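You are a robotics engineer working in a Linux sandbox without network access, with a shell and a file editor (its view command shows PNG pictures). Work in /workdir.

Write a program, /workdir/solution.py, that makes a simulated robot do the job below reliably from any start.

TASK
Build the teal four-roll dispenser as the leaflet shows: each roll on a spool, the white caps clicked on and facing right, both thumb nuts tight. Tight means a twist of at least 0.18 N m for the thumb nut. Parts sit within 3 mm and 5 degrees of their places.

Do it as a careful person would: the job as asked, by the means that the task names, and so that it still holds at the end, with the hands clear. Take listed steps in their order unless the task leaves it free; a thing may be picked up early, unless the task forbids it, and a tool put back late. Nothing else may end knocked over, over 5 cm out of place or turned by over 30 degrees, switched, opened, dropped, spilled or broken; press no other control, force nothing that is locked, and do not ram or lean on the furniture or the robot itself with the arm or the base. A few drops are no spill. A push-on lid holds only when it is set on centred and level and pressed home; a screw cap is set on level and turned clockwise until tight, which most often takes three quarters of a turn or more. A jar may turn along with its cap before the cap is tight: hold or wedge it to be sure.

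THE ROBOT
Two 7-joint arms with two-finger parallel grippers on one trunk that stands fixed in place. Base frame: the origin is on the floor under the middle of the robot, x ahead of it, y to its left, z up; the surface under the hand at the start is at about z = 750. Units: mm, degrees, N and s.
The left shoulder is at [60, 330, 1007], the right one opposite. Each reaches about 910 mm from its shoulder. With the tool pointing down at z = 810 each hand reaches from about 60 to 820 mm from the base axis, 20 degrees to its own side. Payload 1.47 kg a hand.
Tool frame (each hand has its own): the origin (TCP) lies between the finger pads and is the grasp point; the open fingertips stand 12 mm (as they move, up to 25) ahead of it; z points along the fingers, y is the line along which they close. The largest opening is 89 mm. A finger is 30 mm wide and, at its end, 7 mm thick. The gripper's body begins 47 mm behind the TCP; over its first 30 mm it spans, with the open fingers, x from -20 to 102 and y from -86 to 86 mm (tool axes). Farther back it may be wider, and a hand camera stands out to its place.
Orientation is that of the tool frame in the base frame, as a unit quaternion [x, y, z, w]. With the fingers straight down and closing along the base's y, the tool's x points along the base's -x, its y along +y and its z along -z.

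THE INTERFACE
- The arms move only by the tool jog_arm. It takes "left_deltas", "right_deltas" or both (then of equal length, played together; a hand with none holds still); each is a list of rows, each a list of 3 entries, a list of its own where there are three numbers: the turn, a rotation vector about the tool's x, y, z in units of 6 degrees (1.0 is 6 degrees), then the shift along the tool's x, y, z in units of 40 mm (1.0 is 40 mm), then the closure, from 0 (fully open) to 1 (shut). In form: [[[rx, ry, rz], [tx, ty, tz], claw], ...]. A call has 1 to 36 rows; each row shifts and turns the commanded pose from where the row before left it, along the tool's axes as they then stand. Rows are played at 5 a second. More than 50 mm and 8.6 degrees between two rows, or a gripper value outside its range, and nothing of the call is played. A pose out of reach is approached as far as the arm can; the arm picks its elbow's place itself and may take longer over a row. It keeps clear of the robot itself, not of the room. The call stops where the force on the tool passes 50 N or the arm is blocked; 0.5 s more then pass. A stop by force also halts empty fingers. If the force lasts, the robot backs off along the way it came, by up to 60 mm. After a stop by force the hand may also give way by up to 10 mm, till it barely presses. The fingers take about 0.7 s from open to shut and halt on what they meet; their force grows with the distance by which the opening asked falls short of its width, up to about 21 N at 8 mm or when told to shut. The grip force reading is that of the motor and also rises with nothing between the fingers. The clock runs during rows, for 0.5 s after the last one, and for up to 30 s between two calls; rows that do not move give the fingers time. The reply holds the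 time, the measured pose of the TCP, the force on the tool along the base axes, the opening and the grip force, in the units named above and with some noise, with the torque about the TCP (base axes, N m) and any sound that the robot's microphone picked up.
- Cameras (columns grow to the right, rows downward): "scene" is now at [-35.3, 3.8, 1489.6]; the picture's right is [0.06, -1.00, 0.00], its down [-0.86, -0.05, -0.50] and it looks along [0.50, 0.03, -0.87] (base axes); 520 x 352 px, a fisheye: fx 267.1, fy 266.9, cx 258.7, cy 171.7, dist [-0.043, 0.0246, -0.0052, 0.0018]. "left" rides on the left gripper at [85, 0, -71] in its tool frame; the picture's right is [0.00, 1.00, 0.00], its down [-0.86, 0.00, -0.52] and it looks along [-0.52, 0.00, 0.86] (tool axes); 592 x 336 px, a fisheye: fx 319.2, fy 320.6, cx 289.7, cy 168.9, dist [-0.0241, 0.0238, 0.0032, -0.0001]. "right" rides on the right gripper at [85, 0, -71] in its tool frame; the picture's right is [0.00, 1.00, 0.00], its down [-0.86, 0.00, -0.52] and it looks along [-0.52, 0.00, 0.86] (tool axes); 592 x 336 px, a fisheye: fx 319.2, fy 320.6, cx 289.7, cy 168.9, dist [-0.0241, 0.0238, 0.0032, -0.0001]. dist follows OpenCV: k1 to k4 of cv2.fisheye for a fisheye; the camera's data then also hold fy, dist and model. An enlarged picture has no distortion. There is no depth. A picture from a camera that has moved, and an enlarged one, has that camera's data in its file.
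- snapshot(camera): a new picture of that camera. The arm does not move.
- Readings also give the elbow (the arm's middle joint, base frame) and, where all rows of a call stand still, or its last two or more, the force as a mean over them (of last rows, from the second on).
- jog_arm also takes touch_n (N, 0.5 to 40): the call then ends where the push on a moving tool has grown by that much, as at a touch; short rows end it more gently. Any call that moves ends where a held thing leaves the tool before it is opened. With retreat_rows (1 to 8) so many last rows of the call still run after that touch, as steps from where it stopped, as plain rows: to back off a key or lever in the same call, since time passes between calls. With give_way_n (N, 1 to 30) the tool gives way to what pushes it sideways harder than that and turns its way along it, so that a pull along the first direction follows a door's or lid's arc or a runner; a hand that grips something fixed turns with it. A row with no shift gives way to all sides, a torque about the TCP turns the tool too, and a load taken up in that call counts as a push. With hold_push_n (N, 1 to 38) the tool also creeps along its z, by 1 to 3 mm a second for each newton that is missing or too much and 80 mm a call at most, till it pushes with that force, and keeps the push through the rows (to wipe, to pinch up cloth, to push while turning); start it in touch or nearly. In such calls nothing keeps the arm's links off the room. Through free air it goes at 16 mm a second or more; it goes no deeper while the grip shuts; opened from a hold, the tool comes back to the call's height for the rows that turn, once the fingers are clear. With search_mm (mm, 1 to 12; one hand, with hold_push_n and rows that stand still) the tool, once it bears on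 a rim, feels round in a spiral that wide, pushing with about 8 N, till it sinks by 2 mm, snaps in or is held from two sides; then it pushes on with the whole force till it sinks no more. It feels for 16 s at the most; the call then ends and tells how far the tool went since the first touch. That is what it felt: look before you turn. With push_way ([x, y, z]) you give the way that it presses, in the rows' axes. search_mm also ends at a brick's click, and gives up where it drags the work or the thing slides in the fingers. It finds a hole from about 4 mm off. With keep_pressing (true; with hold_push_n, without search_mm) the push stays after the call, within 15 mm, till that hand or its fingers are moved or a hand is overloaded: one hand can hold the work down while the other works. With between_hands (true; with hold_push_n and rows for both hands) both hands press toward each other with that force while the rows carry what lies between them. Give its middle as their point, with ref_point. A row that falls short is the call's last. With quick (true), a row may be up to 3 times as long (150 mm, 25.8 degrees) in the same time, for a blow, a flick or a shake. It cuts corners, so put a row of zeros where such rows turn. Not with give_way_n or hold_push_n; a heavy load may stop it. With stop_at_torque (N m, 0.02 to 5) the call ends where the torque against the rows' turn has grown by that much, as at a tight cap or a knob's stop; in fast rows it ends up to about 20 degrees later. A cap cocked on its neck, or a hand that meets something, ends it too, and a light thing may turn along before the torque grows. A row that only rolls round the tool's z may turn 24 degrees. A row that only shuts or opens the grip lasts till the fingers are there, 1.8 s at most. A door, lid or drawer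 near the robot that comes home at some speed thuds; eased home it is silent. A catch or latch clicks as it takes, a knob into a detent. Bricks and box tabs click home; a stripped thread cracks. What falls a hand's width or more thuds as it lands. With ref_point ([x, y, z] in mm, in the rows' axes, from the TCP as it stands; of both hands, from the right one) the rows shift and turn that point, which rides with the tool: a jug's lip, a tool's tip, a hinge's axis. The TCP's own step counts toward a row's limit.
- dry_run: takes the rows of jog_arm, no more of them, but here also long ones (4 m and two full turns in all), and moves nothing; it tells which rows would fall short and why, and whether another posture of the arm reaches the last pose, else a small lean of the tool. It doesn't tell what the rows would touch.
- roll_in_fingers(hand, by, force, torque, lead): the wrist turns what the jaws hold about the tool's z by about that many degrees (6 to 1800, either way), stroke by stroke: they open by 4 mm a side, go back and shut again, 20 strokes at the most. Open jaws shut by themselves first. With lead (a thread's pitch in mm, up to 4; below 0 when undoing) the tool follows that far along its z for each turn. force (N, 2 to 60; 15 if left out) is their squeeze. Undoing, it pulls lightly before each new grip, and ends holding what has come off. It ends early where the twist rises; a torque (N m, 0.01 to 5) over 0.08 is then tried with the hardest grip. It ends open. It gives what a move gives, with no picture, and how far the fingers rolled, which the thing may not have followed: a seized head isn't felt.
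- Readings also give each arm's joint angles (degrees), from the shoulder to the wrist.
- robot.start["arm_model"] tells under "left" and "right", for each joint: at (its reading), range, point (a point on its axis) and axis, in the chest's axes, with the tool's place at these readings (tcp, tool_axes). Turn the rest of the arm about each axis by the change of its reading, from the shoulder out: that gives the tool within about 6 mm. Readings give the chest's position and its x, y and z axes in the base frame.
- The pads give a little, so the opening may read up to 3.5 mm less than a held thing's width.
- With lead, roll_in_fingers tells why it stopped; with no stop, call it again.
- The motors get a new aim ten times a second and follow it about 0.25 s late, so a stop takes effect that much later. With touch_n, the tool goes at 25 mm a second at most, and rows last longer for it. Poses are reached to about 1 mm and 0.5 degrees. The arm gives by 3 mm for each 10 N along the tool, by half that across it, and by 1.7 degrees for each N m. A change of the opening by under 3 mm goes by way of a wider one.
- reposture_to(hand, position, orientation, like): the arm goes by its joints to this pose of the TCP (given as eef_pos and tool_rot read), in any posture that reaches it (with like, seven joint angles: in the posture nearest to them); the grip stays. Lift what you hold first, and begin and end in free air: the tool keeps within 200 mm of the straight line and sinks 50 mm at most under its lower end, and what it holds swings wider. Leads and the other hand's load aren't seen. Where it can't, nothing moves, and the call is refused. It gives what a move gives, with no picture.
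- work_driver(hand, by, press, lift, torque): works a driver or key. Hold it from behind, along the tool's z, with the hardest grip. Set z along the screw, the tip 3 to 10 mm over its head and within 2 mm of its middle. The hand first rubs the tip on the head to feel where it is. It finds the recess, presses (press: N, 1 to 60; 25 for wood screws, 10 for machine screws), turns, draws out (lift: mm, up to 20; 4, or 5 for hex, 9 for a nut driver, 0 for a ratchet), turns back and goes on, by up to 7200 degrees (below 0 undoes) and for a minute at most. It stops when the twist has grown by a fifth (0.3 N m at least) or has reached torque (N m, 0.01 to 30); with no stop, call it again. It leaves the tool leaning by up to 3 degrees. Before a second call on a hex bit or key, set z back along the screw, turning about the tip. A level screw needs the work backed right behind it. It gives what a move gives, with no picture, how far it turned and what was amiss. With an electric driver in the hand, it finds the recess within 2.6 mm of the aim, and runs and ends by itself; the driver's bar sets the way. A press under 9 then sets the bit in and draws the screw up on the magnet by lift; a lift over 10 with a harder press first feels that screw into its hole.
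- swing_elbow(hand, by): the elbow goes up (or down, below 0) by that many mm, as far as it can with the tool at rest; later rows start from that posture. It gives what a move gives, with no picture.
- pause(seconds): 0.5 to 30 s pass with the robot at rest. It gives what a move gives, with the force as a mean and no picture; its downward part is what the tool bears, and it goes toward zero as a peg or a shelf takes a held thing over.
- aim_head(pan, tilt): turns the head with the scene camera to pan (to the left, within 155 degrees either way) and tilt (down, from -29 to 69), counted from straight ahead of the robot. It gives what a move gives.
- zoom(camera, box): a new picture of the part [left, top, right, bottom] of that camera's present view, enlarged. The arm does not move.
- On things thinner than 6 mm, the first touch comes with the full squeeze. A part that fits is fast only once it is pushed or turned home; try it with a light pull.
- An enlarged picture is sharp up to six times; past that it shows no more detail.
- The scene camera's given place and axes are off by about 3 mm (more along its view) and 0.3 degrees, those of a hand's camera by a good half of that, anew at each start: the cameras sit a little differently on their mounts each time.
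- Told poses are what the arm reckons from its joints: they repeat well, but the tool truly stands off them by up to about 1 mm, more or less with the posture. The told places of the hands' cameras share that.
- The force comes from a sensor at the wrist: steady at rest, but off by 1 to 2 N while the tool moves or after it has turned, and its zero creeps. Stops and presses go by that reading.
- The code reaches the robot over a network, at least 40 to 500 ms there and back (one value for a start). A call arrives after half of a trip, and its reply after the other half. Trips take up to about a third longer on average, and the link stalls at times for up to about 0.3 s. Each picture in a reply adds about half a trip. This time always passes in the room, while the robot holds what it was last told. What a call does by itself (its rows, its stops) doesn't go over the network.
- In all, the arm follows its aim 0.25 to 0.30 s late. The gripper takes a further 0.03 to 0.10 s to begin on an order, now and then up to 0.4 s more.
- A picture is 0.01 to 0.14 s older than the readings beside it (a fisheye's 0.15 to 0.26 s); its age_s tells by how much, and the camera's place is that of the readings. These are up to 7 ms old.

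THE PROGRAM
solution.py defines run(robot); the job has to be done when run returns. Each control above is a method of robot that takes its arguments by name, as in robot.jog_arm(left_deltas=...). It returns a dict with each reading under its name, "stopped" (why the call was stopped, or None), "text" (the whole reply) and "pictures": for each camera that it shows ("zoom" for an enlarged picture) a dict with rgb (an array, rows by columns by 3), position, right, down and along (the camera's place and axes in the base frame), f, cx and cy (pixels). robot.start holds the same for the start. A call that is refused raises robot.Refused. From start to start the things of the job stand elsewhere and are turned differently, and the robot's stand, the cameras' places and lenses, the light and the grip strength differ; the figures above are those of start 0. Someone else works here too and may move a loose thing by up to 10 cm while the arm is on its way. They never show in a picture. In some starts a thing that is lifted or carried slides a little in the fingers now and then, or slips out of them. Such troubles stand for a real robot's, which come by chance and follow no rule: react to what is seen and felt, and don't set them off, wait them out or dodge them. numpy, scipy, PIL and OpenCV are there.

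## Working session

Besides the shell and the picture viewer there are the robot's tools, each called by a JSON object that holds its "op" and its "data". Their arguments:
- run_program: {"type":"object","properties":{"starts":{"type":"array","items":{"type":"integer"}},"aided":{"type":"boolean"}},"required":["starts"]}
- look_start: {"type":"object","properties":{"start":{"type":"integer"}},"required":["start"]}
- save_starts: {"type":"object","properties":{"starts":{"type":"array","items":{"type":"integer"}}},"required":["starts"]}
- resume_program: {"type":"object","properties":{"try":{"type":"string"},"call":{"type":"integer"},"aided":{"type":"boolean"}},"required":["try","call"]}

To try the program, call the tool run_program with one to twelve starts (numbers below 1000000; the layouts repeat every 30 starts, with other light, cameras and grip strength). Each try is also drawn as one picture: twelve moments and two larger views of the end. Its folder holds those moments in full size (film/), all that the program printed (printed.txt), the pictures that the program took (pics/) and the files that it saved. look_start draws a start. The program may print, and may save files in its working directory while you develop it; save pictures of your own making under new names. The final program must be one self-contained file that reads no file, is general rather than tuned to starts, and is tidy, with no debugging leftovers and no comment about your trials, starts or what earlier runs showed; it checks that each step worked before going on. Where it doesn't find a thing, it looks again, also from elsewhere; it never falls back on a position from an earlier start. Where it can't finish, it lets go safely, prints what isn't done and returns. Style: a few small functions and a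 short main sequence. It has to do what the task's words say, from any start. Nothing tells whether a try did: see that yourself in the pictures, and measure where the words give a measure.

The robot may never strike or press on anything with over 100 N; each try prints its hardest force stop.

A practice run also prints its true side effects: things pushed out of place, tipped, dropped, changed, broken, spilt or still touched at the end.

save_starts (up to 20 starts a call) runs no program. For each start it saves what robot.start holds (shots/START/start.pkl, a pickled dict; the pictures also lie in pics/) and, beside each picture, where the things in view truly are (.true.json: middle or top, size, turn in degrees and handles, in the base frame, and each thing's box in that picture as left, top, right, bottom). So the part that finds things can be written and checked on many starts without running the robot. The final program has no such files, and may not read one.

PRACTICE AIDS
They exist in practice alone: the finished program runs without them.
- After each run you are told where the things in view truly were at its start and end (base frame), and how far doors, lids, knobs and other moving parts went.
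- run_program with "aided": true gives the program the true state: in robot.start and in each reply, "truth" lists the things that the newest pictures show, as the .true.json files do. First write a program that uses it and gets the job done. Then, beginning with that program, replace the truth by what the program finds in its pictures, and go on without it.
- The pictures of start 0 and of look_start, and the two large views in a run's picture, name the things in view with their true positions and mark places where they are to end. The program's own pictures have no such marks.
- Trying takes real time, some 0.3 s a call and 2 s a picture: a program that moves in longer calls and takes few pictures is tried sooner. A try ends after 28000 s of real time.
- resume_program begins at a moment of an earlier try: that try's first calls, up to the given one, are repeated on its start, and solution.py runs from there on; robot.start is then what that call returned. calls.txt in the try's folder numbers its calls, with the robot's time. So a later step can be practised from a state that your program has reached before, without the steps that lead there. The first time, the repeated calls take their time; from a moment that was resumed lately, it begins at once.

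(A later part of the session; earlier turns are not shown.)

```bash
cd /workdir && cat src/e_bench.py
```

```text
# ---------------------------------------------------------------- the workbench

def cheapest(costs):
    if costs.min() == np.inf:
        raise Trouble("the hand has no room")
    return costs.argmin()


class Bench:
    """The arms, and what is known of the things on the table."""

    def __init__(self, robot):
        self.robot = robot
        self.arms = [Arm(robot, side) for side in ("left", "right")]
        self.things, self.missing = [], []
        self.views = []  # close ones, taken since anything was touched
        self.base = self.rack = self.backdrop = None
        self.far_side = np.inf  # the x at which the kit ends
        self.correction = np.eye(4)  # of the head camera's pose
        self.setbacks, self.dice = 0, np.random.default_rng(0)

    @property
    def clicked(self):
        return any(arm.clicked for arm in self.arms)

    def all(self, kind):
        return [thing for thing in self.things if thing.kind is kind]

    def besides(self, *things):
        return [thing for thing in self.things if thing not in things]

    def neighbours(self, part):
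        """What could be moved to make room round a part."""
        return [thing for thing in self.besides(part)
                if thing.kind.holds and thing.kind is not SPOOL and near(thing.pose, part.pose, 60)]

    def covered(self, thing):
        return any(it.kind.holds and near(it.pose, thing.pose, 30) and it.place[2] > thing.place[2] - 2
                   for it in self.besides(thing))

    def cloud(self, *without):
        return np.vstack([0 * Z] + [thing.cloud() for thing in self.besides(*without)])

    def lose(self, thing):
        if thing in self.things:
            self.things.remove(thing)
            self.missing.append(thing)

    def regain(self, thing, pose):
        thing.pose = pose
        self.missing.remove(thing)
        self.things.append(thing)

    def update(self, thing, score, seen):
        if score < SURE:
            self.lose(thing)
            raise Trouble(f"the {thing.kind.name} is not where it was expected")
        thing.pose = seen.pose

    def track_host(self, views, host, part):
        """The score and match of what a part goes on. The rack is best told by the spools that stand in it."""
        standing = {spool: Thing(SPOOL, socket) for spool in self.all(SPOOL) for socket in SOCKETS
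                    if host is self.rack and spool is not part and near(host.pose @ socket, spool.pose, 5)}
        whole = replace(host, fittings=[*host.fittings, *standing.values()])
        return track(views, whole, [*self.besides(host, part, *standing), part], LEVEL)

    def efforts(self, arm, poses, opening, cloud, most_lean=1, margin=-1):
        """How awkward each tool pose is (infinite if it won't do), and the joint angles for it."""
        boxes = gripper_boxes(opening, None)
        costs, joints = np.full(len(poses), np.inf), np.zeros((len(poses), 7))
        chosen = np.flatnonzero((corners(boxes) @ poses[:, 2, :3].T + poses[:, 2, 3]).min(0) > TABLE - 2)
        if len(chosen):
            joints[chosen], leans, poses = arm.solve(poses[chosen])
            for k, lean, pose, room in zip(chosen, leans, poses, arm.elbow_room(joints[chosen], cloud)):
                if lean < most_lean and abs(joints[k, 6]) < 160 and room > 0:
                    strain = norm((joints[k] - USUAL[arm.side])[[2, 4]]) / 30
                    costs[k] = arm.handicap + lean + strain + self.crowding(boxes, pose, cloud, margin)
        return costs + min(2 * self.setbacks, 8) * self.dice.random(len(costs)), joints  # vary what has failed

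    def crowding(self, boxes, pose, cloud, margin):
        (x, y, z), gaps = apply(pose, corners(boxes)).T, clearances(boxes, pose, cloud)
        if gaps.min() < margin or x.min() < TRUNK or y.min() < WALL + 20 or z.min() < TABLE - 2:
            return np.inf
        overhead = cloud[cloud[:, 2] > z.min() + 12]
        if len(overhead) and any(clearances(boxes, backed(pose, up), overhead).min() < margin for up in (12, 26, 42)):
            return np.inf
        return (30 / (gaps + 2)).sum() + 3 * max(TABLE + 1 - z.min(), 0) + max(x.max() - self.far_side, 0) / 10

    def easiest(self, arms, poses, opening, cloud, extra=0):
        """The arm and the index of the tool pose that go together best."""
        costs = np.array([costs + extra + norm(joints - arm.joints, axis=1) / 100
                          for arm in arms for costs, joints in [self.efforts(arm, poses, opening, cloud)]])
        return arms[cheapest(costs.min(1))], cheapest(costs.min(0))

    def park(self, but=None):
        for arm in self.arms:
            if arm is not but:
                arm.park(self.cloud())

    def move(self, arm, pose):
        self.park(but=arm)
        arm.travel(pose, self.cloud())

    def overview(self, share=0.56):
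        self.park()
        return View(enlarged(self.robot, "scene", share), self.correction)

    def peer(self, place, distance, earlier=()):
        """A hand camera's view of a place, from another side than the earlier views."""
        camera = turn(180 * X) @ shift(0, distance / 8, -distance)
        cameras = np.array([shift(place) @ turn(yaw * Z) @ turn(tilt) @ camera
                            for yaw in ROUND for tilt in (-25 * X, -5 * X, 15 * X, 22 * Y, -22 * Y)])
        eyes, poses = cameras[:, :3, 3], cameras @ inv(self.arms[0].mount)
        hidden = np.array([1 - visible(place + lattice(15, 10, 5), eye, [self.base]).mean() for eye in eyes])
        sameness = sum((0.7 - norm(eyes - view.eye, axis=1) / distance).clip(0) for view in earlier)
        arm, index = self.easiest(self.arms, poses, WIDEST, self.cloud(), 20 * hidden + 60 * sameness)
        arm.grip(WIDEST)
        self.move(arm, poses[index])
        return arm.look()

    def inspect(self, place):
        """Close views of a place from two sides."""
        self.views = [self.peer(place, 250)]
        self.views.append(self.peer(place, 250, self.views))
        return self.views

    def face_base(self):
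        """Turns the head till it sees the base, and then toward it. Returns the base as seen."""
        for pan in (-8, 35, -50):
            self.robot.aim_head(pan=pan + 3 * self.setbacks, tilt=52)
            view = self.overview(0.75)
            middle = apply(view.pose, Z * (TABLE - view.eye[2]) / view.pose[2, 2])
            score, base = find([view], Thing(BASE), (), middle, 400)
            if score > SURE:
                x, y, z = unit(apply(base.pose, 70 * Y) - view.eye)
                self.robot.aim_head(pan=float(np.degrees(np.arctan2(y, x))), tilt=float(2 - np.degrees(np.arcsin(z))))
                return base
        raise Trouble("the base is not to be seen")

    def find_base(self):
        """Measures the base with a hand's camera, and sets the head's camera right by that."""
        self.base = base = self.face_base()
        self.things = [base]
        self.add(Thing(LEAFLET), self.overview(0.75))
        self.update(base, *find([self.peer(apply(base.pose, 40 * Y), 340)], base, (), base.footing(), 30))
        view = self.overview()
        seen = fit([view], find([view], base, (), base.footing(), 30)[1], (), (20, 20, 10, 0.1, 0.1, 20))
        self.correction = self.correction @ view.correction(seen, base)

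    def add(self, thing, view):
        score, seen = find([view], thing, self.things, self.base.footing(), 400)
        if score < SURE:
            score, seen = find([self.peer(seen.place, 340)], thing, self.things, seen.footing(), 160)
        self.update(thing, score, seen)
        self.things.append(thing)

    def rack_matches(self, view, kind, parts):
        """Matches for a rack near its parts, and under each pair of them."""
        places = [part.footing() for part in parts]
        yield find([view], Thing(kind), self.things, np.mean(places, axis=0), 100)
        for (a, b), hole in itertools.product(itertools.combinations(places, 2), RACK_HOLES[:3]):
            pose = shift(a) @ turn(np.degrees(np.arctan2(*(b - a)[1::-1])) * Z) @ shift(-hole * X)
            yield match([view], [None], Thing(kind, pose), self.things, LEVEL)

    def take_stock(self):
        self.park()
        for arm in self.arms:
            arm.calibrate()
        self.find_base()
        view = self.overview()
        self.add(replace(RACKED_SUPPORTS), view)
        self.things[-1:] = Thing(SUPPORT, self.things[-1].pose), *self.things[-1].fitted()
        self.missing = [Thing(kind) for kind in (*ROLLS, PLATE, NUT, NUT, *[CAP] * 4, *[SPOOL] * 4)]
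        self.seek([view], self.base.place, 420)
        for kind, part in ((SPOOL_RACK, SPOOL), (CAP_RACK, CAP), (PLATE_STAND, PLATE)):
            self.things.append(max(self.rack_matches(view, kind, self.locate(part)), key=first)[1])
        self.rack = self.all(SPOOL_RACK)[0]
        self.far_side = self.cloud(*self.all(LEAFLET))[:, 0].max()
        self.backdrop = view.light.copy()
        for part in self.things:
            if part.kind.holds:
                view.blot_out(self.backdrop, part)

    def seek(self, views, place, radius):
        for thing in list(self.missing):
            if thing.kind is SPOOL and self.covered(thing):
                score, seen = 1, thing
            else:
                score, seen = find(views, thing, self.things, np.r_[place[:2], TABLE], radius)
            if score > (CERTAIN - min(self.setbacks, 5) / 50 if thing.strayed and thing.kind.holds else SURE):
                self.regain(thing, seen.pose)

    def recover(self, view, footing, radius):
        """Looks closely wherever a view hints at a missing thing."""
        for thing in self.missing:
            thing.strayed = True
        for thing in list(self.missing):
            if thing in self.missing:
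                score, seen = match([view], [None], thing, self.things, thing.kind.spread)
                score, seen = max((score + 0.05, seen), find([view], thing, self.things, footing, radius), key=first)
                if score > 0.15:
                    self.seek(self.inspect(seen.place), seen.place, 60)

    def survey(self):
        """Checks that each loose thing is where it was last seen, and seeks those that are not."""
        view, self.views = self.overview(), []
        view.discount(self.backdrop)
        self.recover(view, self.base.footing(), 420)
        for thing in [thing for thing in self.things if thing.kind.holds or thing is self.base]:
            if not self.covered(thing) and match([view], [None], thing, self.besides(thing), STILL)[0] < 0.25:
                self.lose(thing)
        self.recover(view, self.base.footing(), 420)

    def locate(self, kind):
        """The things of a kind. Where the head has missed one, a hand's camera looks for it."""
        places = [thing.footing() for thing in self.missing if thing.kind is kind and thing.place.any()]
        for place in [*places, *apply(self.base.pose, box((0, -170, 170), (30, 200), 0))]:
            if any(thing.kind is kind for thing in self.missing):
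                self.recover(self.peer(place, 320), np.r_[place[:2], TABLE], 160)
        if not self.all(kind):
            raise Trouble(f"no {kind.name} is to be seen")
        return self.all(kind)

    def free_spots(self):
        """The roomiest points on the table within the kit."""
        kit = ConvexHull(self.cloud(*self.all(LEAFLET))[1:, :2]).equations
        spots = self.base.footing() + lattice(300, 25)
        spots = spots[within([kit], spots[:, :2], -30)]
        return spots[np.argsort(-KDTree(self.cloud()[:, :2]).query(spots[:, :2])[0])[:10]]


# ---------------------------------------------------------------- picking and placing

@dataclass
class Grasp:
    cost: float
    arm: Arm
    part: Thing
    pose: np.ndarray
    width: float
    mounts: bool  # whether the part can go to its seat in this grasp


def spun(pose, kind):
    return pose @ np.array([turn(angle * Z) for angle in kind.spins])


def dipping(bench, reel):
    """The poses of a reel that dips one flange into its bay and eases the loose support aside till the other fits."""
    way = bench.base.pose[:3, 0] * np.sign((bench.base.place - reel[:3, 3]) @ bench.base.pose[:3, 0])
    return [nudged(reel, np.r_[ahead * way + height * Z, tilt * np.cross(Z, way)]) for ahead, height, tilt
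            in ((3, 47, 12), (3, 33.6, 12), (6.5, 33.6, 12), (2, 30, 0), (0, 24, 0), (0, -1, 0))]


def placings(bench, arm, kind, goal, tool, opening, cloud):
    """For each turn in which a part fits its goal: how awkward it is to put it there, and the joint angles."""
    poses = spun(raised(goal, kind.proud), kind) @ tool
    costs, joints = bench.efforts(arm, poses, opening, cloud, most_lean=1 if arm.held else 0.5)
    if kind in REELS:
        costs += 20 * arm.solve(spun(dipping(bench, goal)[1], kind) @ tool)[1]
    return costs, joints


def grasps(bench, arms, parts, goal=None):
    """The grasps that bring one of the parts to a goal; without a goal, those that merely lift it."""
    mounts = goal is not None
    margin = 1.5 if mounts and bench.setbacks % 2 else -1
    for arm, part in itertools.product(arms, parts):
        cloud = bench.cloud(part)
        for hold in part.kind.holds:
            for tool, cost in hold.for_mounting() if mounts else hold.from_all_sides():
                poses, opening = spun(part.pose, part.kind) @ tool, hold.width + SLACK
                costs, start = bench.efforts(arm, poses, opening, cloud, 6, margin)
                costs += cost + norm(start - arm.joints, axis=1) / 100
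                if mounts and costs.min() < np.inf:
                    placing, end = placings(bench, arm, part.kind, goal, tool, opening, cloud)
                    costs += (placing[:, None] + norm(start - end[:, None], axis=2) / 100).min(0)
                if costs.min() < np.inf:
                    yield Grasp(costs.min(), arm, part, poses[costs.argmin()], hold.width, mounts)


def plan(bench, arms, parts, goal):
    """The best grasp, if there is any."""
    options = list(grasps(bench, arms, parts, goal)) or grasps(bench, arms, parts)
    return min(options, key=lambda grasp: grasp.cost, default=None)


def examine(bench, views, part, goal):
    others, views = bench.besides(part), [view for view in views if view.shows(part.cloud()).all()] or views[-1:]
    poses = [part.pose, goal] if goal is not None and near(goal, part.pose, 45) else [part.pose]
    if len(views) > 1 and part.kind in (CAP, NUT):  # they look much the same upside down
        poses.append(part.pose @ turn(180 * X))
    matches = [track(views, part.at(pose), others, LOOSE) for pose in poses]
    if len(views) == 1 or matches[0][0] < CERTAIN:
        matches.append(find(views, part, others, part.footing(), 25))
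    bench.update(part, *likeliest(views, others, matches))


def approach(bench, parts, goal=None):
    """Chooses one of the parts and looks at it from above its grasp. Returns that grasp, if there is any."""
    grasp = plan(bench, bench.arms, parts, goal)
    if parts and not (grasp and (grasp.mounts or bench.views)):
        part = grasp.part if grasp else parts[0]
        examine(bench, bench.inspect(part.place), part, goal)
        grasp = plan(bench, bench.arms, parts, goal)
    for _ in range(4):
        if not grasp:
            break
        arm, seen_from = grasp.arm, grasp.pose
        arm.grip(grasp.width + SLACK)
        bench.move(arm, backed(grasp.pose, 55))
        examine(bench, [*bench.views, arm.look()], grasp.part, goal)
        grasp = plan(bench, [arm], [grasp.part], goal)
        if grasp and near(seen_from, grasp.pose, 15, 35):
            return grasp
    return None


def lift(bench, grasp):
    if not grasp:
        raise Trouble("there is no way to grip it")
    arm, part, bench.views = grasp.arm, grasp.part, []
    bench.lose(part)
    arm.grip(grasp.width + SLACK)
    arm.posture(backed(grasp.pose, 30))
    arm.jog(arm.solve(grasp.pose[None], arm.joints[None])[2][0], pace=4, touch_n=8)
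    if not near(arm.pose, grasp.pose, 3.5, 8):
        raise Trouble("the fingers met something on their way down")
    arm.grip(0)
    if abs(arm.width - grasp.width) > 4.5:
        raise Trouble("the fingers did not close on it")
    miss = offset(np.eye(4), inv(arm.pose) @ grasp.pose) * (1, 0, 1, 0, 1, 0)  # the pads centre the part
    arm.held, arm.taken_from = part.at(nudged(np.eye(4), miss) @ inv(grasp.pose) @ part.pose), part.pose
    arm.rise(25)


def set_down(bench, arm, pose):
    bench.move(arm, raised(pose, 25))
    arm.jog(pose, pace=3, touch_n=4)
    arm.release()


def righting_efforts(bench, lying):
    """How awkward it is to grip a support from its top, for poses in which it lies flat."""
    poses = np.array([shift(*pose[:2, 3], TABLE + 30) @ turn(np.degrees(np.arctan2(*pose[1::-1, 2])) * Z)
                      for pose in lying]) @ turn(225 * Y)
    return np.min([bench.efforts(arm, poses, 60, bench.cloud())[0] for arm in bench.arms], axis=0).clip(0, 200)


def stand_up(bench, arm):
    """Sets the held part down where there is room, as upright as the hand can turn it."""
    points = np.vstack([arm.held.cloud(), corners(gripper_boxes(arm.width, None))])
    leans = (*tilts(*range(-35, 60, 5)), 35 * X, -35 * X)
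    poses = [turn(yaw * Z) @ turn(180 * X) @ turn(lean) @ shift(-arm.held.place)
             for yaw in ROUND[::2] for lean in leans]
    poses = [raised(pose, -apply(pose, points)[:, 2].min()) for pose in poses]
    poses = np.vstack([shift(spot) @ poses for spot in bench.free_spots()])
    parts = poses @ arm.held.pose
    costs = tilt = np.degrees(np.arccos(parts[:, 2, 2].clip(-1, 1)))
    if arm.held.kind is SUPPORT:  # rather than let it topple, lay it ready for a better grasp
        costs, flat = np.where(tilt < 11, 3 * tilt, 300 + abs(tilt - 90)), abs(tilt - 90) < 12
        costs[flat] = 80 + righting_efforts(bench, parts[flat]) if flat.any() else 0
    set_down(bench, arm, poses[bench.easiest([arm], poses, arm.width + SLACK, bench.cloud(), costs)[1]])


def line_up(bench, arm, host, seat):
    """Brings the held part over its seat, looking at both together. Returns the tool pose that seats it."""
    hover = arm.held.kind.hover
    for _ in range(4):
        arm.posture(raised(host.pose @ seat @ inv(arm.held.pose), hover))
        views, held = [arm.look()], arm.held.at(arm.pose @ arm.held.pose)
        bench.update(held, *track(views, held, bench.things, HELD, arm.pose[:3, [2, 0, 1]], range(-24, 25, 4)))
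        bench.update(host, *bench.track_host(views, host, held))
        arm.held.pose = inv(arm.pose) @ held.pose
        if near(held.pose, raised(host.pose @ seat, hover), 5, 6):
            return host.pose @ seat @ inv(arm.held.pose)
    raise Trouble("it does not line up")


def lower(arm, target):
    """Lowers the held part gently, and feels round for the way in if it bears too early."""
    kind = arm.held.kind
    arm.posture(raised(target, kind.entry + 9))
    arm.jog(raised(target, -1), pace=1.5, touch_n=4)
    for options in ({}, {"search_mm": 3}):
        if arm.pose[2, 3] > target[2, 3] + kind.drop:
            arm.press(5, **options)


def dip(bench, arm, target):
    """Lowers the held reel into its bay, as far as it goes."""
    start, *poses = dipping(bench, target @ arm.held.pose) @ inv(arm.held.pose)
    arm.posture(start)
    for pose in poses:
        arm.jog(pose, pace=1.5, touch_n=4)
        if arm.pose[2, 3] > pose[2, 3] + 1.5:
            break


def insert(bench, arm, host, seat):
    """Carries the held part to its seat and lowers it in."""
    kind, tool = arm.held.kind, inv(arm.held.pose)
    costs, joints = placings(bench, arm, kind, host.pose @ seat, tool, arm.width + SLACK - 2, bench.cloud())
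    seat = spun(seat, kind)[cheapest(costs + norm(joints - arm.joints, axis=1) / 100)]
    bench.move(arm, raised(host.pose @ seat @ tool, kind.hover))
    for aside in (0, 1, -1, 2, -2):
        target = line_up(bench, arm, host, shift(aside * X) @ seat)
        if kind in REELS:
            dip(bench, arm, target)
        else:
            lower(arm, target)
        if arm.pose[2, 3] < target[2, 3] + kind.drop:
            return
        arm.rise(12)
    raise Trouble("it does not go in")


def seated(bench, arm, part, host, seat):
    """Looks whether a part sits in its seat. A cap that has clicked does."""
    if part.kind is CAP and bench.clicked:
        return True
    views, others, proud = [arm.look()], bench.besides(part), part.kind.proud
    if not bench.covered(host):
        bench.update(host, *max(bench.track_host(views, host, part), (0.6, host), key=first))
    score, steady = track(views, part, others, STILL)  # a loose fit may stray to a shadow's edge
    best = max((score + 0.04, steady), track(views, part, others, LOOSE), key=first)
    bench.update(part, *likeliest(views, others, [best]))
    return any(near(raised(pose, height), part.pose, 2.8 + proud / 8, 9) and pose[:3, 2] @ part.pose[:3, 2] > 0.997
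               for pose in spun(host.pose @ seat, part.kind) for height in (0, proud / 2, proud))


def check(bench, arm, part, host, seat):
    if not seated(bench, arm, part, host, seat):
        bench.lose(part)
        raise Trouble("it does not sit right")


def carry(bench, grasp, host, seat):
    """Takes a part to its seat, or, where the grasp won't do for that, to where a better one can be had."""
    lift(bench, grasp)
    arm, part = grasp.arm, grasp.part
    if not grasp.mounts:
        stand_up(bench, arm)
        raise Trouble(f"the {part.kind.name} had to be set down first")
    part.pose = host.pose @ seat
    insert(bench, arm, host, seat)
    arm.release()
    bench.regain(part, host.pose @ seat)
    check(bench, arm, part, host, seat)


def mount(bench, parts, host, seat):
    """Sees to it that one of the parts sits in a seat of the host. Returns it, and the arm that hovers over it."""
    goal = host.pose @ seat
    in_the_way = [part for part in parts if near(part.pose, goal, 45)]
    strays = [part for part in parts if part.strayed and bench.setbacks < 6]
    parts = in_the_way or strays or parts
    grasp = approach(bench, parts, goal)
    if not (grasp and near(grasp.part.pose, goal, 15) and seated(bench, grasp.arm, grasp.part, host, seat)):
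        grasp = grasp or approach(bench, bench.neighbours(parts[0]))
        carry(bench, grasp, host, seat)
    part, goal = grasp.part, host.pose @ seat
    part.pose, part.strayed = shift((part.place - goal[:3, 3]) * (1, 1, part.kind.proud > 0)) @ goal, False
    return part, grasp.arm
```

```bash
cd /workdir && cat src/f_job.py; cat dev/tail.py; cat dev/b.sh; cat dev/fake.py
```

```text
# ---------------------------------------------------------------- the job

TRIES = 20


def reach(bench, arm, part, pose, opening):
    """Brings the hand down to a pose given in the frame of an upright round part."""
    poses = spun(shift(part.place), part.kind) @ pose
    pose = poses[bench.easiest([arm], poses, opening, bench.cloud(part))[1]]
    arm.grip(opening)
    bench.move(arm, raised(pose, 30))
    arm.jog(pose, pace=4, touch_n=8)


def tighten(bench, arm, nut):
    hold, = NUT.holds
    reach(bench, arm, nut, hold.tool(0, 0, hold.depth), hold.width + SLACK)
    for _ in range(5):
        reply = arm.read(bench.robot.roll_in_fingers(hand=arm.side, by=1200, lead=1, torque=0.22))
        arm.aim = arm.pose
        if "rose to the torque" in reply["text"]:
            return arm.rise(50)
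    raise Trouble("it does not get tight")


def install(bench, kind, seat):
    """Mounts a part on the base."""
    bench.survey()
    part, arm = mount(bench, bench.locate(kind), *bench.locate(BASE), seat)
    if kind is NUT:
        tighten(bench, arm, part)
        check(bench, arm, part, bench.base, seat)
    bench.things.remove(part)
    bench.base.fittings.append(part.at(seat))


def rack_spools(bench):
    """Stands each spool that lies about in the nearest free hole of the rack."""
    spools = bench.locate(SPOOL)
    for k, spool in enumerate(spools):
        gaps = norm([(bench.rack.pose @ SOCKETS)[:, :3, 3] - other.place for other in spools], axis=2)
        if gaps[k].min() > 8 or spool.strayed and not bench.covered(spool):
            mount(bench, [spool], bench.rack, SOCKETS[(gaps[k] + 999 * (np.delete(gaps, k, 0) < 8).any(0)).argmin()])
    return spools


def click_cap(bench, roll):
    """Puts a cap on the spool in a roll, and presses it home with the fingertips."""
    cap, arm = mount(bench, bench.locate(CAP), roll, BORE)
    reach(bench, arm, cap, shift((5 + fingertip(14)) * Z) @ turn(180 * X), 14)
    arm.press(20)
    arm.rise(50)
    if not bench.clicked:
        bench.lose(cap)
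        raise Trouble("the cap did not click")
    return cap


def build_reel(bench, reel_kind, roll_kind):
    """Puts a roll on the nearest spool in the rack, and a cap on that."""
    bench.survey()
    roll, = bench.locate(roll_kind)
    spool = min(rack_spools(bench), key=lambda spool: norm(roll.place - spool.place))
    if roll.strayed or not near(roll.pose, spool.pose, 5):
        mount(bench, [roll], spool, HUB)
    cap = click_cap(bench, roll)
    reel = Thing(reel_kind, roll.pose, [Thing(SPOOL, inv(HUB)), Thing(CAP, BORE)])
    bench.things = [*bench.besides(roll, spool, cap), reel]
    for arm in bench.arms:
        arm.clicked = False


def let_go(bench):
    """Puts down what a hand still holds, and takes the hands off the work."""
    for arm in bench.arms:
        if arm.held and (arm.taken_from is None or bench.setbacks > 2):
            stand_up(bench, arm)
        elif arm.held:
            set_down(bench, arm, arm.taken_from @ inv(arm.held.pose))
        elif arm.pose[2, 3] < TABLE + 100:
            arm.release()
    bench.park()


def attempt(bench, name, step, *arguments):
    """Tries a step till it works. Tells whether it did."""
    for bench.setbacks in range(TRIES):
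        try:
            if bench.setbacks:
                let_go(bench)
            step(bench, *arguments)
            return True
        except (Trouble, bench.robot.Refused, ValueError, cv2.error) as trouble:
            print(f"{name}: {trouble}")
    return False


def leaflet():
    """The steps, in the leaflet's order."""
    steps = [("finding the kit", Bench.take_stock)]
    steps += [(f"support {n}", install, SUPPORT, slot) for n, slot in enumerate(SLOTS, 1)]
    steps += [("tear plate", install, PLATE, RAIL)]
    steps += [(f"thumb nut {n}", install, NUT, stud) for n, stud in enumerate(STUDS, 1)]
    for roll, reel, bay in zip(ROLLS, REELS, BAYS):
        steps += [(f"making the {reel.name}", build_reel, reel, roll), (f"hanging the {reel.name}", install, reel, bay)]
    return steps


def run(robot):
    bench, steps = Bench(robot), leaflet()
    while steps and attempt(bench, *steps[0]):
        steps.pop(0)
    attempt(bench, "clearing the hands", let_go)
    print("Not done: " + ", ".join(map(first, steps)) if steps else "The dispenser is built.")

# ======== development log
import pickle, time, sys, traceback
np.set_printoptions(precision=1,suppress=True,linewidth=200)
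class D: truth=[]; n=0; z=-1; t=0; recs=[]; bench=None
class Proxy:
    def __init__(s,r): s.r=r; s.start=r.start; s.Refused=r.Refused
    def __getattr__(s,name):
        def call(**k):
            try: r=getattr(s.r,name)(**k)
            except s.Refused as e: D.n+=1; log('REFUSED',name,k,e); raise
            D.n+=1; D.t=r.get('time',D.t)
            if name=='zoom': D.z+=1; D.truth=r.get('truth') or []
            L=[l.split(';')[0][:100] for l in r['text'].split('\n') if not l.startswith(('left_','right_','time','chest','head','hardest','stops so','truth')) and 'joints allow' not in l and l.strip()]
            side=k.get('hand') or ('left' if 'left_deltas' in k else 'right')
            o={a:b for a,b in k.items() if a in('touch_n','hold_push_n','search_mm','by','torque','stop_at_torque','give_way_n')}
            if name=='reposture_to' and norm(np.subtract(r[side+'_eef_pos'],k['position']))>3: L.append('SHORT of %s'%np.array(k['position']))
            if name=='reposture_to' and abs(np.subtract(r[side+'_joint angles'],k['like'])).max()>35: L.append('POSTURE %s %s'%(r[side+'_joint angles'],np.array(k['like'])))
            if name not in('zoom','snapshot','aim_head') and (L or o): log('  ',name[:4],*['%s=%s'%x for x in o.items()],np.array(r[side+'_eef_pos']),'F',np.array(r[side+'_force']),'w',r[side+'_grip_width'],*[l.replace('stopped in row','row').replace(' (left hand)','').replace(' (right hand)','').replace('the force on the tool changed by as much as was asked','touch').replace('it sank and bears again, or is held from two sides','sank').replace('tool went since the first touch','went') for l in L])
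            return r
        return call
import builtins
def print(*a):
    with open('log.txt','a') as f: builtins.print(*a,file=f)
def log(*a): print('c%d z%d'%(D.n,D.z),*a)
def pack(t): return (t.kind.name,t.pose.copy(),[pack(f) for f in t.fittings])
def err(t,quiet=0):
    N={'support':'reel support','spool':'tape spool','cap':'spool cap'}; k=t.kind
    T=D.truth['things'] if isinstance(D.truth,dict) else D.truth
    T=[x for x in T if x['name']==N.get(k.name,k.name.replace(' reel',' roll').replace(' roll',' tape roll'))]
    if not T: return ''
    c=apply(t.pose,(k.shape.edges[:,0].min(0)+k.shape.edges[:,0].max(0))/2); x=min(T,key=lambda x:norm(c-x['centre']))
    if quiet and norm(c-x['centre'])<4 and abs(x['tilt']-tilt(t.pose))<8: return ''
    return 'ERR %s t%s'%(c-x['centre'],x['tilt'])
def tilt(p): return np.degrees(np.arccos(np.clip(p[2,2],-1,1)))
def wrap(owner,name):
    def deco(f):
        old=globals()[name] if owner is None else getattr(owner,name)
        new=lambda *a,**k: f(old,*a,**k)
        globals().__setitem__(name,new) if owner is None else setattr(owner,name,new)
    return deco
@wrap(View,'__init__')
def _(old,s,p,c,*a): old(s,p,c,*a); s.z=D.z; s.corr=c
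for nm in ('track','find'):
    @wrap(None,nm)
    def _(old,V,t,o,*a,nm=nm):
        r=old(V,t,o,*a); D.recs.append((V[-1].z,[(s.z,s.corr,[pack(x) for x in s.foreground]) for s in V],nm,pack(t),[pack(x) for x in o],a,r[0],pack(r[1]))); return r
@wrap(Bench,'update')
def _(old,s,t,sc,b):
    log('  see',t.kind.name,'%.2f'%sc,b.place,'t%.1f'%tilt(b.pose),'moved',offset(t.pose,b.pose)[:3],err(b)); return old(s,t,sc,b)
@wrap(Bench,'seek')
def _(old,s,*a):
    M=list(s.missing); n=len(D.recs); old(s,*a); R=[x for x in D.recs[n:] if x[5][1]==a[2]]
    if M and len(M)<12: log('SEEK',*['%s %.2f %s t%.0f %s'%(x[3][0],x[6],x[7][1][:3,3].round().astype(int),tilt(x[7][1]),err(unpack(x[7]),1)) for x in R],*['MISSING '+t.kind.name for t in s.missing])
@wrap(Arm,'calibrate')
def _(old,s): old(s); log('cal',offset(np.eye(4),s.correction))
@wrap(None,'plan')
def _(old,b,*a,**k):
    r=old(b,*a,**k)
    log('  plan',*(['%.1f'%r.cost,r.arm.side,r.part.kind.name,r.pose[:3,3],'z',r.pose[:3,2],'cam',r.pose[:3,0],'w',r.width,'' if r.mounts else 'RESCUE'] if r else ['inf'])); return r
@wrap(None,'match')
def _(old,V,T,t,o,spread,*a):
    r=old(V,T,t,o,spread,*a)
    if spread is STILL and r[0]<.35: log('  weak',t.kind.name,'%.2f'%r[0],t.place)
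    return r
@wrap(Bench,'peer')
def _(old,s,*a): a[1]==320 and log('PEER',*a[:2]); return old(s,*a)
@wrap(None,'line_up')
def _(old,b,arm,*a): r=old(b,arm,*a); log('  target',r[:3,3]); return r
@wrap(None,'attempt')
def _(old,b,name,*a):
    D.bench=b; log('STEP',name,'t=%.0f cpu=%.0f'%(D.t,time.process_time()))
    if b.things: pickle.dump(dict(things=[pack(t) for t in b.things],missing=[pack(t) for t in b.missing],b={k:v for k,v in vars(b).items() if k in('wall','far_side','correction')},arms=[x.correction for x in b.arms],step=D.step),open('state%d.pkl'%D.n,'wb'))
    D.step+=1; D.drop=list(DROPS)
    if b.things and D.rng.random()<SHOVE: b.base.pose=nudged(b.base.pose,D.rng.uniform(-1,1,6)*(50,50,0,0,0,15)); log('DROP fake base shove',b.base.place)
    return old(b,name,*a)
SHOVE=0; D.step=0; DROPS=(); FAST=False; D.drop=[]; PDROP=1; D.rng=np.random.default_rng()
@wrap(Arm,'travel')
def _(old,s,*a):
    k=[k for k in D.drop if s.held and k in s.held.kind.name]
    if not k: return old(s,*a)
    D.drop.remove(k[0])
    if D.rng.random()>PDROP: return old(s,*a)
    legs=[]; s.posture=lambda *x:legs.append(x); old(s,*a); del s.posture
    P=[s.pose]+[l[0] for l in legs]; w=np.array([norm(offset(p,q)[:3]) for p,q in zip(P,P[1:])]); k=D.rng.choice(len(w),p=w/w.sum())
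    for l in legs[:k]: s.posture(*l)
    f=D.rng.random(); o=offset(P[k],P[k+1]); s.posture(nudged(P[k],f*o),s.joints+f*(legs[k][1]-s.joints))
    log('DROP',s.held.kind.name,(s.pose@s.held.pose)[:3,3]); s.opening=s.width+6; h,s.held=s.held,None; s.jog(shift(20*unit(o[:3]))@s.aim,pace=11,rest=2); s.held=h; s.grip(0)
@wrap(None,'tighten')
def _(old,*a):
    if not FAST: old(*a)
RESUME=None; SKIP=(); STOP=99
def unpack(p):
    K={k.name:k for k in [v for v in list(globals().values()) if isinstance(v,Kind)]+ROLLS+REELS}
    return Thing(K[p[0]],p[1],[unpack(f) for f in p[2]])
@wrap(None,'leaflet')
def _(old): return [s for s in old() if not any(k in s[0] for k in SKIP)][D.step:STOP]
@wrap(Bench,'take_stock')
def _(old,b):
    if not RESUME: old(b); np.save('backdrop.npy',b.backdrop); return
    b.backdrop=np.load('/workdir/runs/'+RESUME[0]+'/backdrop.npy'); np.save('backdrop.npy',b.backdrop)
    S=D.S; b.things=[unpack(p) for p in S['things']]; b.missing=[unpack(p) for p in S['missing']]; vars(b).update(S['b'])
    b.base=b.all(BASE)[0]; b.rack=b.all(SPOOL_RACK)[0]; r=b.robot.pause(seconds=0.5)
    for a,c in zip(b.arms,S['arms']): a.correction=c; a.read(r); a.aim=a.pose; a.opening=min(a.width,89)
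@wrap(None,'run')
def _(old,robot):
    r=Proxy(robot)
    if RESUME:
        d='/workdir/runs/'+RESUME[0]; D.S=pickle.load(open(d+'/state%d.pkl'%RESUME[1],'rb')); D.step=D.S['step']
        try: r.start=pickle.load(open(d+'/start.pkl','rb'))
        except OSError: r.start=pickle.load(open('/workdir/shots/0/start.pkl','rb'))
    pickle.dump(r.start,open('start.pkl','wb'))
    try: old(r)
    except Exception: print(traceback.format_exc(-3))
    pickle.dump(D.recs,open('recs.pkl','wb')); log('END t=%.0f cpu=%.0f'%(D.t,time.process_time()))
cd /workdir; cat src/*.py dev/tail.py > solution.py; echo "$1" >> solution.py; python -m pyflakes solution.py 2>/dev/null | grep -v redefin | head; python -m py_compile solution.py
from show import *
class R:
    Refused=KeyError
def bench_at(r,n):
    R.start=pickle.load(open(rundir(r)+'/start.pkl','rb')); b=Bench(R); S=pickle.load(open(rundir(r)+'/state%d.pkl'%n,'rb'))
    b.things=[unpack(p) for p in S['things']]; vars(b).update(S['b']); b.base=b.all(BASE)[0]; b.rack=b.all(SPOOL_RACK)[0]; return b
def bench_rec(r,x):
    b=bench_at(r,min(int(os.path.basename(f)[5:-4]) for f in glob.glob(rundir(r)+'/state*')))
    t=unpack(x[7]); b.things=[unpack(o) for o in x[4]]+[t]; b.base=b.all(BASE)[0]; return b,t
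def pivots(a,j):
    P=a.chest.copy(); out=[]
    for ax,p,d in zip(a.model['axis'],a.model['point'],j-a.model['at']):
        out.append(apply(P,p)); P=P@shift(p)@turn(ax*d)@shift(-p)
    return np.array(out)
```

```bash
cd /workdir && ls runs/046_start1003 runs/046_start1003/film | head -50; grep -n "STEP tear" -A32 runs/046_start1003/log.txt | cut -c1-220 | head -60; cat dev/show.py dev/crop.py
```

```text
runs/046_start1003:
backdrop.npy
calls.txt
film
film.png
log.txt
pics
printed.txt
recs.pkl
solution.py
start.pkl
state125.pkl
state30.pkl
state402.pkl
state57.pkl
state90.pkl

runs/046_start1003/film:
00_0s.png
01_28s.png
02_79s.png
03_108s.png
04_139s.png
05_174s.png
06_223s.png
07_279s.png
08_375s.png
09_491s.png
10_613s.png
11_728s.png
47:c125 z18 STEP tear plate t=227 cpu=58
48-c131 z19   plan 26.7 left tear plate [543.5  79.1 781.8] z [-0.  0. -1.] cam [-1. -0.  0.] w 24 
49-c137 z20   see tear plate 0.75 [540.7  79.6 764.5] t0.4 moved [-2.8 -0.   0.6] ERR [ 0.7 -0.4  0.5] t0
50-c137 z20   plan 24.2 left tear plate [540.9  79.7 782.4] z [-0. -0. -1.] cam [-1. -0.  0.] w 24 
51-c139 z20    jog_ touch_n=8 [540.3  79.6 782.7] F [ 0.1 -0.1  0. ] w 36.0
52-c141 z20    jog_ touch_n=6 [540.6  79.2 808.6] F [-0.2 -0.1 -1.6] w 24.1
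53-c142 z20    repo [539.9  79.2 853. ] F [-0.3  0.   0. ] w 0.0 stopped: the held thing left the tool
54-tear plate: it slipped out of the fingers
55-c143 z20    repo [539.6  79.2 852.5] F [-0.7  0.2  0.2] w 0.0 stopped: the held thing left the tool SHORT of [550.7 168.4 933.5]
56-tear plate: stopped (left hand): the held thing left the tool; the commanded pose is now the measured one
57-c158 z23 SEEK tear plate 0.70 [541 100 758] t44 ERR [ 1.6  0.4 -1.5] t138
58-c158 z23   plan inf
59-c167 z25   see tear plate 0.63 [540.8  99.9 759. ] t42.3 moved [ 0.2 -0.5  0.5] ERR [ 1.8 -0.1 -1. ] t138
60-c167 z25   plan inf
61-c167 z25   plan inf
62-tear plate: there is no way to grip it
63-c171 z26   plan inf
64-c181 z28   see tear plate 0.68 [540.5  99.9 759.4] t44.0 moved [-0.3  0.   0.4] ERR [ 1.5 -0.1 -0.6] t138
65-c181 z28   plan inf
66-c181 z28   plan inf
67-tear plate: there is no way to grip it
68-c185 z29   plan inf
69-c194 z31   see tear plate 0.71 [540.7  99.9 759.4] t44.2 moved [ 0.1 -0.   0. ] ERR [ 1.7 -0.1 -0.6] t138
70-c194 z31   plan inf
71-c194 z31   plan inf
72-tear plate: there is no way to grip it
73-c197 z32   plan inf
74-c206 z34   see tear plate 0.74 [540.6  99.7 758. ] t46.7 moved [-0.  -0.2 -1.4] ERR [ 1.6 -0.3 -2. ] t138
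75-c206 z34   plan inf
76-c206 z34   plan inf
77-tear plate: there is no way to grip it
78-c210 z35   plan inf
79-c219 z37   see tear plate 0.70 [540.4  99.7 759.9] t45.3 moved [-0.2  0.1  1.9] ERR [ 1.4 -0.3 -0.1] t138
from common import *
import os
KINDS={k.name:k for k in [v for v in list(globals().values()) if isinstance(v,Kind)]+ROLLS+REELS}
def unpack(p): return Thing(KINDS[p[0]],p[1],[unpack(f) for f in p[2]])
def rundir(r): return sorted(glob.glob(f'/workdir/runs/*{r}'))[-1]
def zoom(r,z):
    p=zoom0(r,z); S=startof(r); e=np.array(p['position']); cam='scene' if e[2]>1400 else min(('left','right'),key=lambda c:norm(corr(r,z)-corr(r,{'left':0,'right':1}[c],1)))
    w=white_of(S['pictures'][cam]['rgb']); p['rgb']=(p['rgb']/w).clip(0,255/w.max()).round().astype(np.uint8); return p
@cache
def startof(r): return pickle.load(open(rundir(r)+'/start.pkl','rb'))
@cache
def corr(r,z,cal=0):
    if not cal: return ([c for x in recs(r) for y,c,F in x[1] if y==z] or [np.eye(4)])[0][:3,3]
    return np.array(re.findall(r'z%d cal \[(.*)\]'%z,open(rundir(r)+'/log.txt').read()+'z%d cal [0 0 0]'%z)[0].split()[:3],float)
def zoom0(r,z): return load(sorted([f for f in glob.glob(rundir(r)+'/pics/*zoom.png') if '/000_' not in f],key=lambda f:int(os.path.basename(f).split('_')[0]))[z])
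def views(r,x): return [View(zoom(r,z),c,[unpack(f) for f in F]) for z,c,F in x[1]]
def view(r,x,z): return [View(zoom(r,z),c,[unpack(f) for f in F]) for y,c,F in x[1] if y==z][0]
@cache
def recs(r): return pickle.load(open(rundir(r)+'/recs.pkl','rb'))
if __name__=='__main__':
    ims=[]
    for a in sys.argv[1:]:
        if 'start' in a: r=a; R=recs(r); continue
        z=int(a.strip('r')); p=zoom(r,z); q=[x for x in R if x[0]==z] or [x for x in R if x[1][0][0]==z and len(x[1])==2]
        if not q or 'r' in a: ims.append(p['rgb']); continue
        T=[unpack(x[7]) for x in q]; ims.append(overlay(p['rgb'],view(r,q[0],z),T))
    n=min(len(ims),3) if len(ims)!=4 else 2; sheet(ims,n,min(1500,n*620))
from show import *
# crop.py RUN z[:name] ... : raw and overlay crops round a fitted thing
ims=[];raw=[]
for a in sys.argv[1:]:
    if 'start' in a: r=a; R=recs(r); continue
    z,_,nm=a.partition(':'); z=int(z); p=zoom(r,z); q=[x for x in R if x[0]==z and nm in x[3][0]] or [x for x in R if x[1][0][0]==z and len(x[1])==2 and nm in x[3][0]]; x=max(q,key=lambda x:x[6]); t=unpack(x[7]); v=view(r,x,z)
    u=v.pixels(t.cloud()); c=(u.min(0)+u.max(0))/2; h=(u.max(0)-u.min(0)).max()*.6; s=310/h
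    M=np.array([[s,0,310-s*c[0]],[0,s,310-s*c[1]]]); im=cv2.warpAffine(p['rgb'],M,(620,620),flags=cv2.INTER_CUBIC); im=np.uint8(255*(im/255)**.7); raw.append(im.copy())
    for w in v.pixels(t.outline(v.eye,[unpack(o) for o in x[4]]+v.foreground)[0]): cv2.circle(im,tuple(((w@M[:,:2].T+M[:,2])*16).astype(int).tolist()),14,(255,0,0),-1,cv2.LINE_AA,4)
    ims.append(im)
sheet(raw+ims if len(ims)<4 else ims,len(ims) if 1<len(ims)<4 else 2 if len(ims) in(1,4) else 3,1200)
```

```bash
cd /workdir && grep -n "STEP tear" -A24 runs/046_start1010/log.txt | cut -c1-220 | head -40; cat dev/mc.py; cat dev/ed.py
```

```text
54:c143 z20 STEP tear plate t=249 cpu=81
55-c149 z21   plan 24.2 left tear plate [537.8  65.8 781.8] z [-0.  0. -1.] cam [-1.  0.  0.] w 24 
56-c155 z22   see tear plate 0.78 [537.2  68.2 764.2] t0.9 moved [-0.7  2.   0.4] ERR [0.2 0.2 0.2] t0
57-c155 z22   plan 22.3 left tear plate [537.3  68.4 782.1] z [-0. -0. -1.] cam [-1.  0.  0.] w 24 
58-c157 z22    jog_ touch_n=8 [536.9  68.6 782.8] F [ 0.  -0.1 -0.1] w 35.5
59-c159 z22    jog_ touch_n=6 [536.9  69.4 807.5] F [-0.2  0.3 -1.3] w 24.0
60-c161 z22 DROP tear plate [535.6  -0.4 840.6]
61-tear plate: it slipped out of the fingers
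62-c179 z25 SEEK tear plate 0.80 [534  19 751] t1 ERR [-1.  -0.2 -1. ] t180
63-c179 z25   plan inf
64-c187 z27   see tear plate 0.81 [533.8  18.  751.5] t0.4 moved [-0.2 -0.8  0.5] ERR [-1.2 -1.  -0.5] t180
65-c187 z27   plan inf
66-c187 z27   plan inf
67-tear plate: there is no way to grip it
68-c191 z28   plan inf
69-c200 z30   see tear plate 0.81 [536.2  18.5 752.4] t4.8 moved [2.4 0.5 1. ] ERR [ 1.2 -0.5  0.4] t180
70-c200 z30   plan inf
71-c200 z30   plan inf
72-tear plate: there is no way to grip it
73-c205 z31   plan inf
74-c214 z33   see tear plate 0.80 [534.1  17.7 753. ] t5.1 moved [-2.1 -0.7  0.5] ERR [-0.9 -1.3  1. ] t180
75-c214 z33   plan inf
76-c214 z33   plan inf
77-tear plate: there is no way to grip it
78-c218 z34   plan inf
# mc.py KIND N : random fallen poses on the base and the table; is there a grasp?
from fake import *
r='039_start16'; x=[x for x in recs(r) if x[0]==45][-1]; b,t=bench_rec(r,x); b.things.remove(t); rng=np.random.default_rng(int(sys.argv[3])); K=KINDS[sys.argv[1]]
for n in range(int(sys.argv[2])):
    while 1:
        p=Thing(K,turn(rng.uniform(0,360)*Z)@turn(eval(sys.argv[4])))
        p.pose=shift(apply(b.base.pose,rng.uniform((-90,25,20.3),(90,90,20.3)))-p.bottom()*Z)@p.pose
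        if not any(k.shape.contains(apply(inv(q),p.cloud())).any() for k,q in b.base.pieces()): break
    b.things.append(p); t0=time.time(); g=plan(b,b.arms,[p],b.base.pose@(SLOTS[2] if K is SUPPORT else STUDS[0])); b.things.remove(p)
    print((p.place-b.base.place).round(),p.pose[:3,2].round(1),g and ('%.0f'%g.cost,g.arm.side,g.width,g.pose[:3,2].round(1).tolist(),g.mounts),'%.0fs'%(time.time()-t0))
def edit(f,*pairs):
    f='/workdir/'+f; s=open(f).read()
    for a,b in zip(pairs[::2],pairs[1::2]):
        if isinstance(a,tuple):
            i=s.index(a[0]); j=s.index(a[1],i+1) if a[1] else len(s); s=s[:i]+b+s[j:]
        else:
            assert s.count(a)==1,(s.count(a),a); s=s.replace(a,b)
    open(f,'w').write(s)
```

```bash
cd /workdir && python dev/show.py 046_start1003 24 25 046_start1010 26 27
```

```text
(no output)
```

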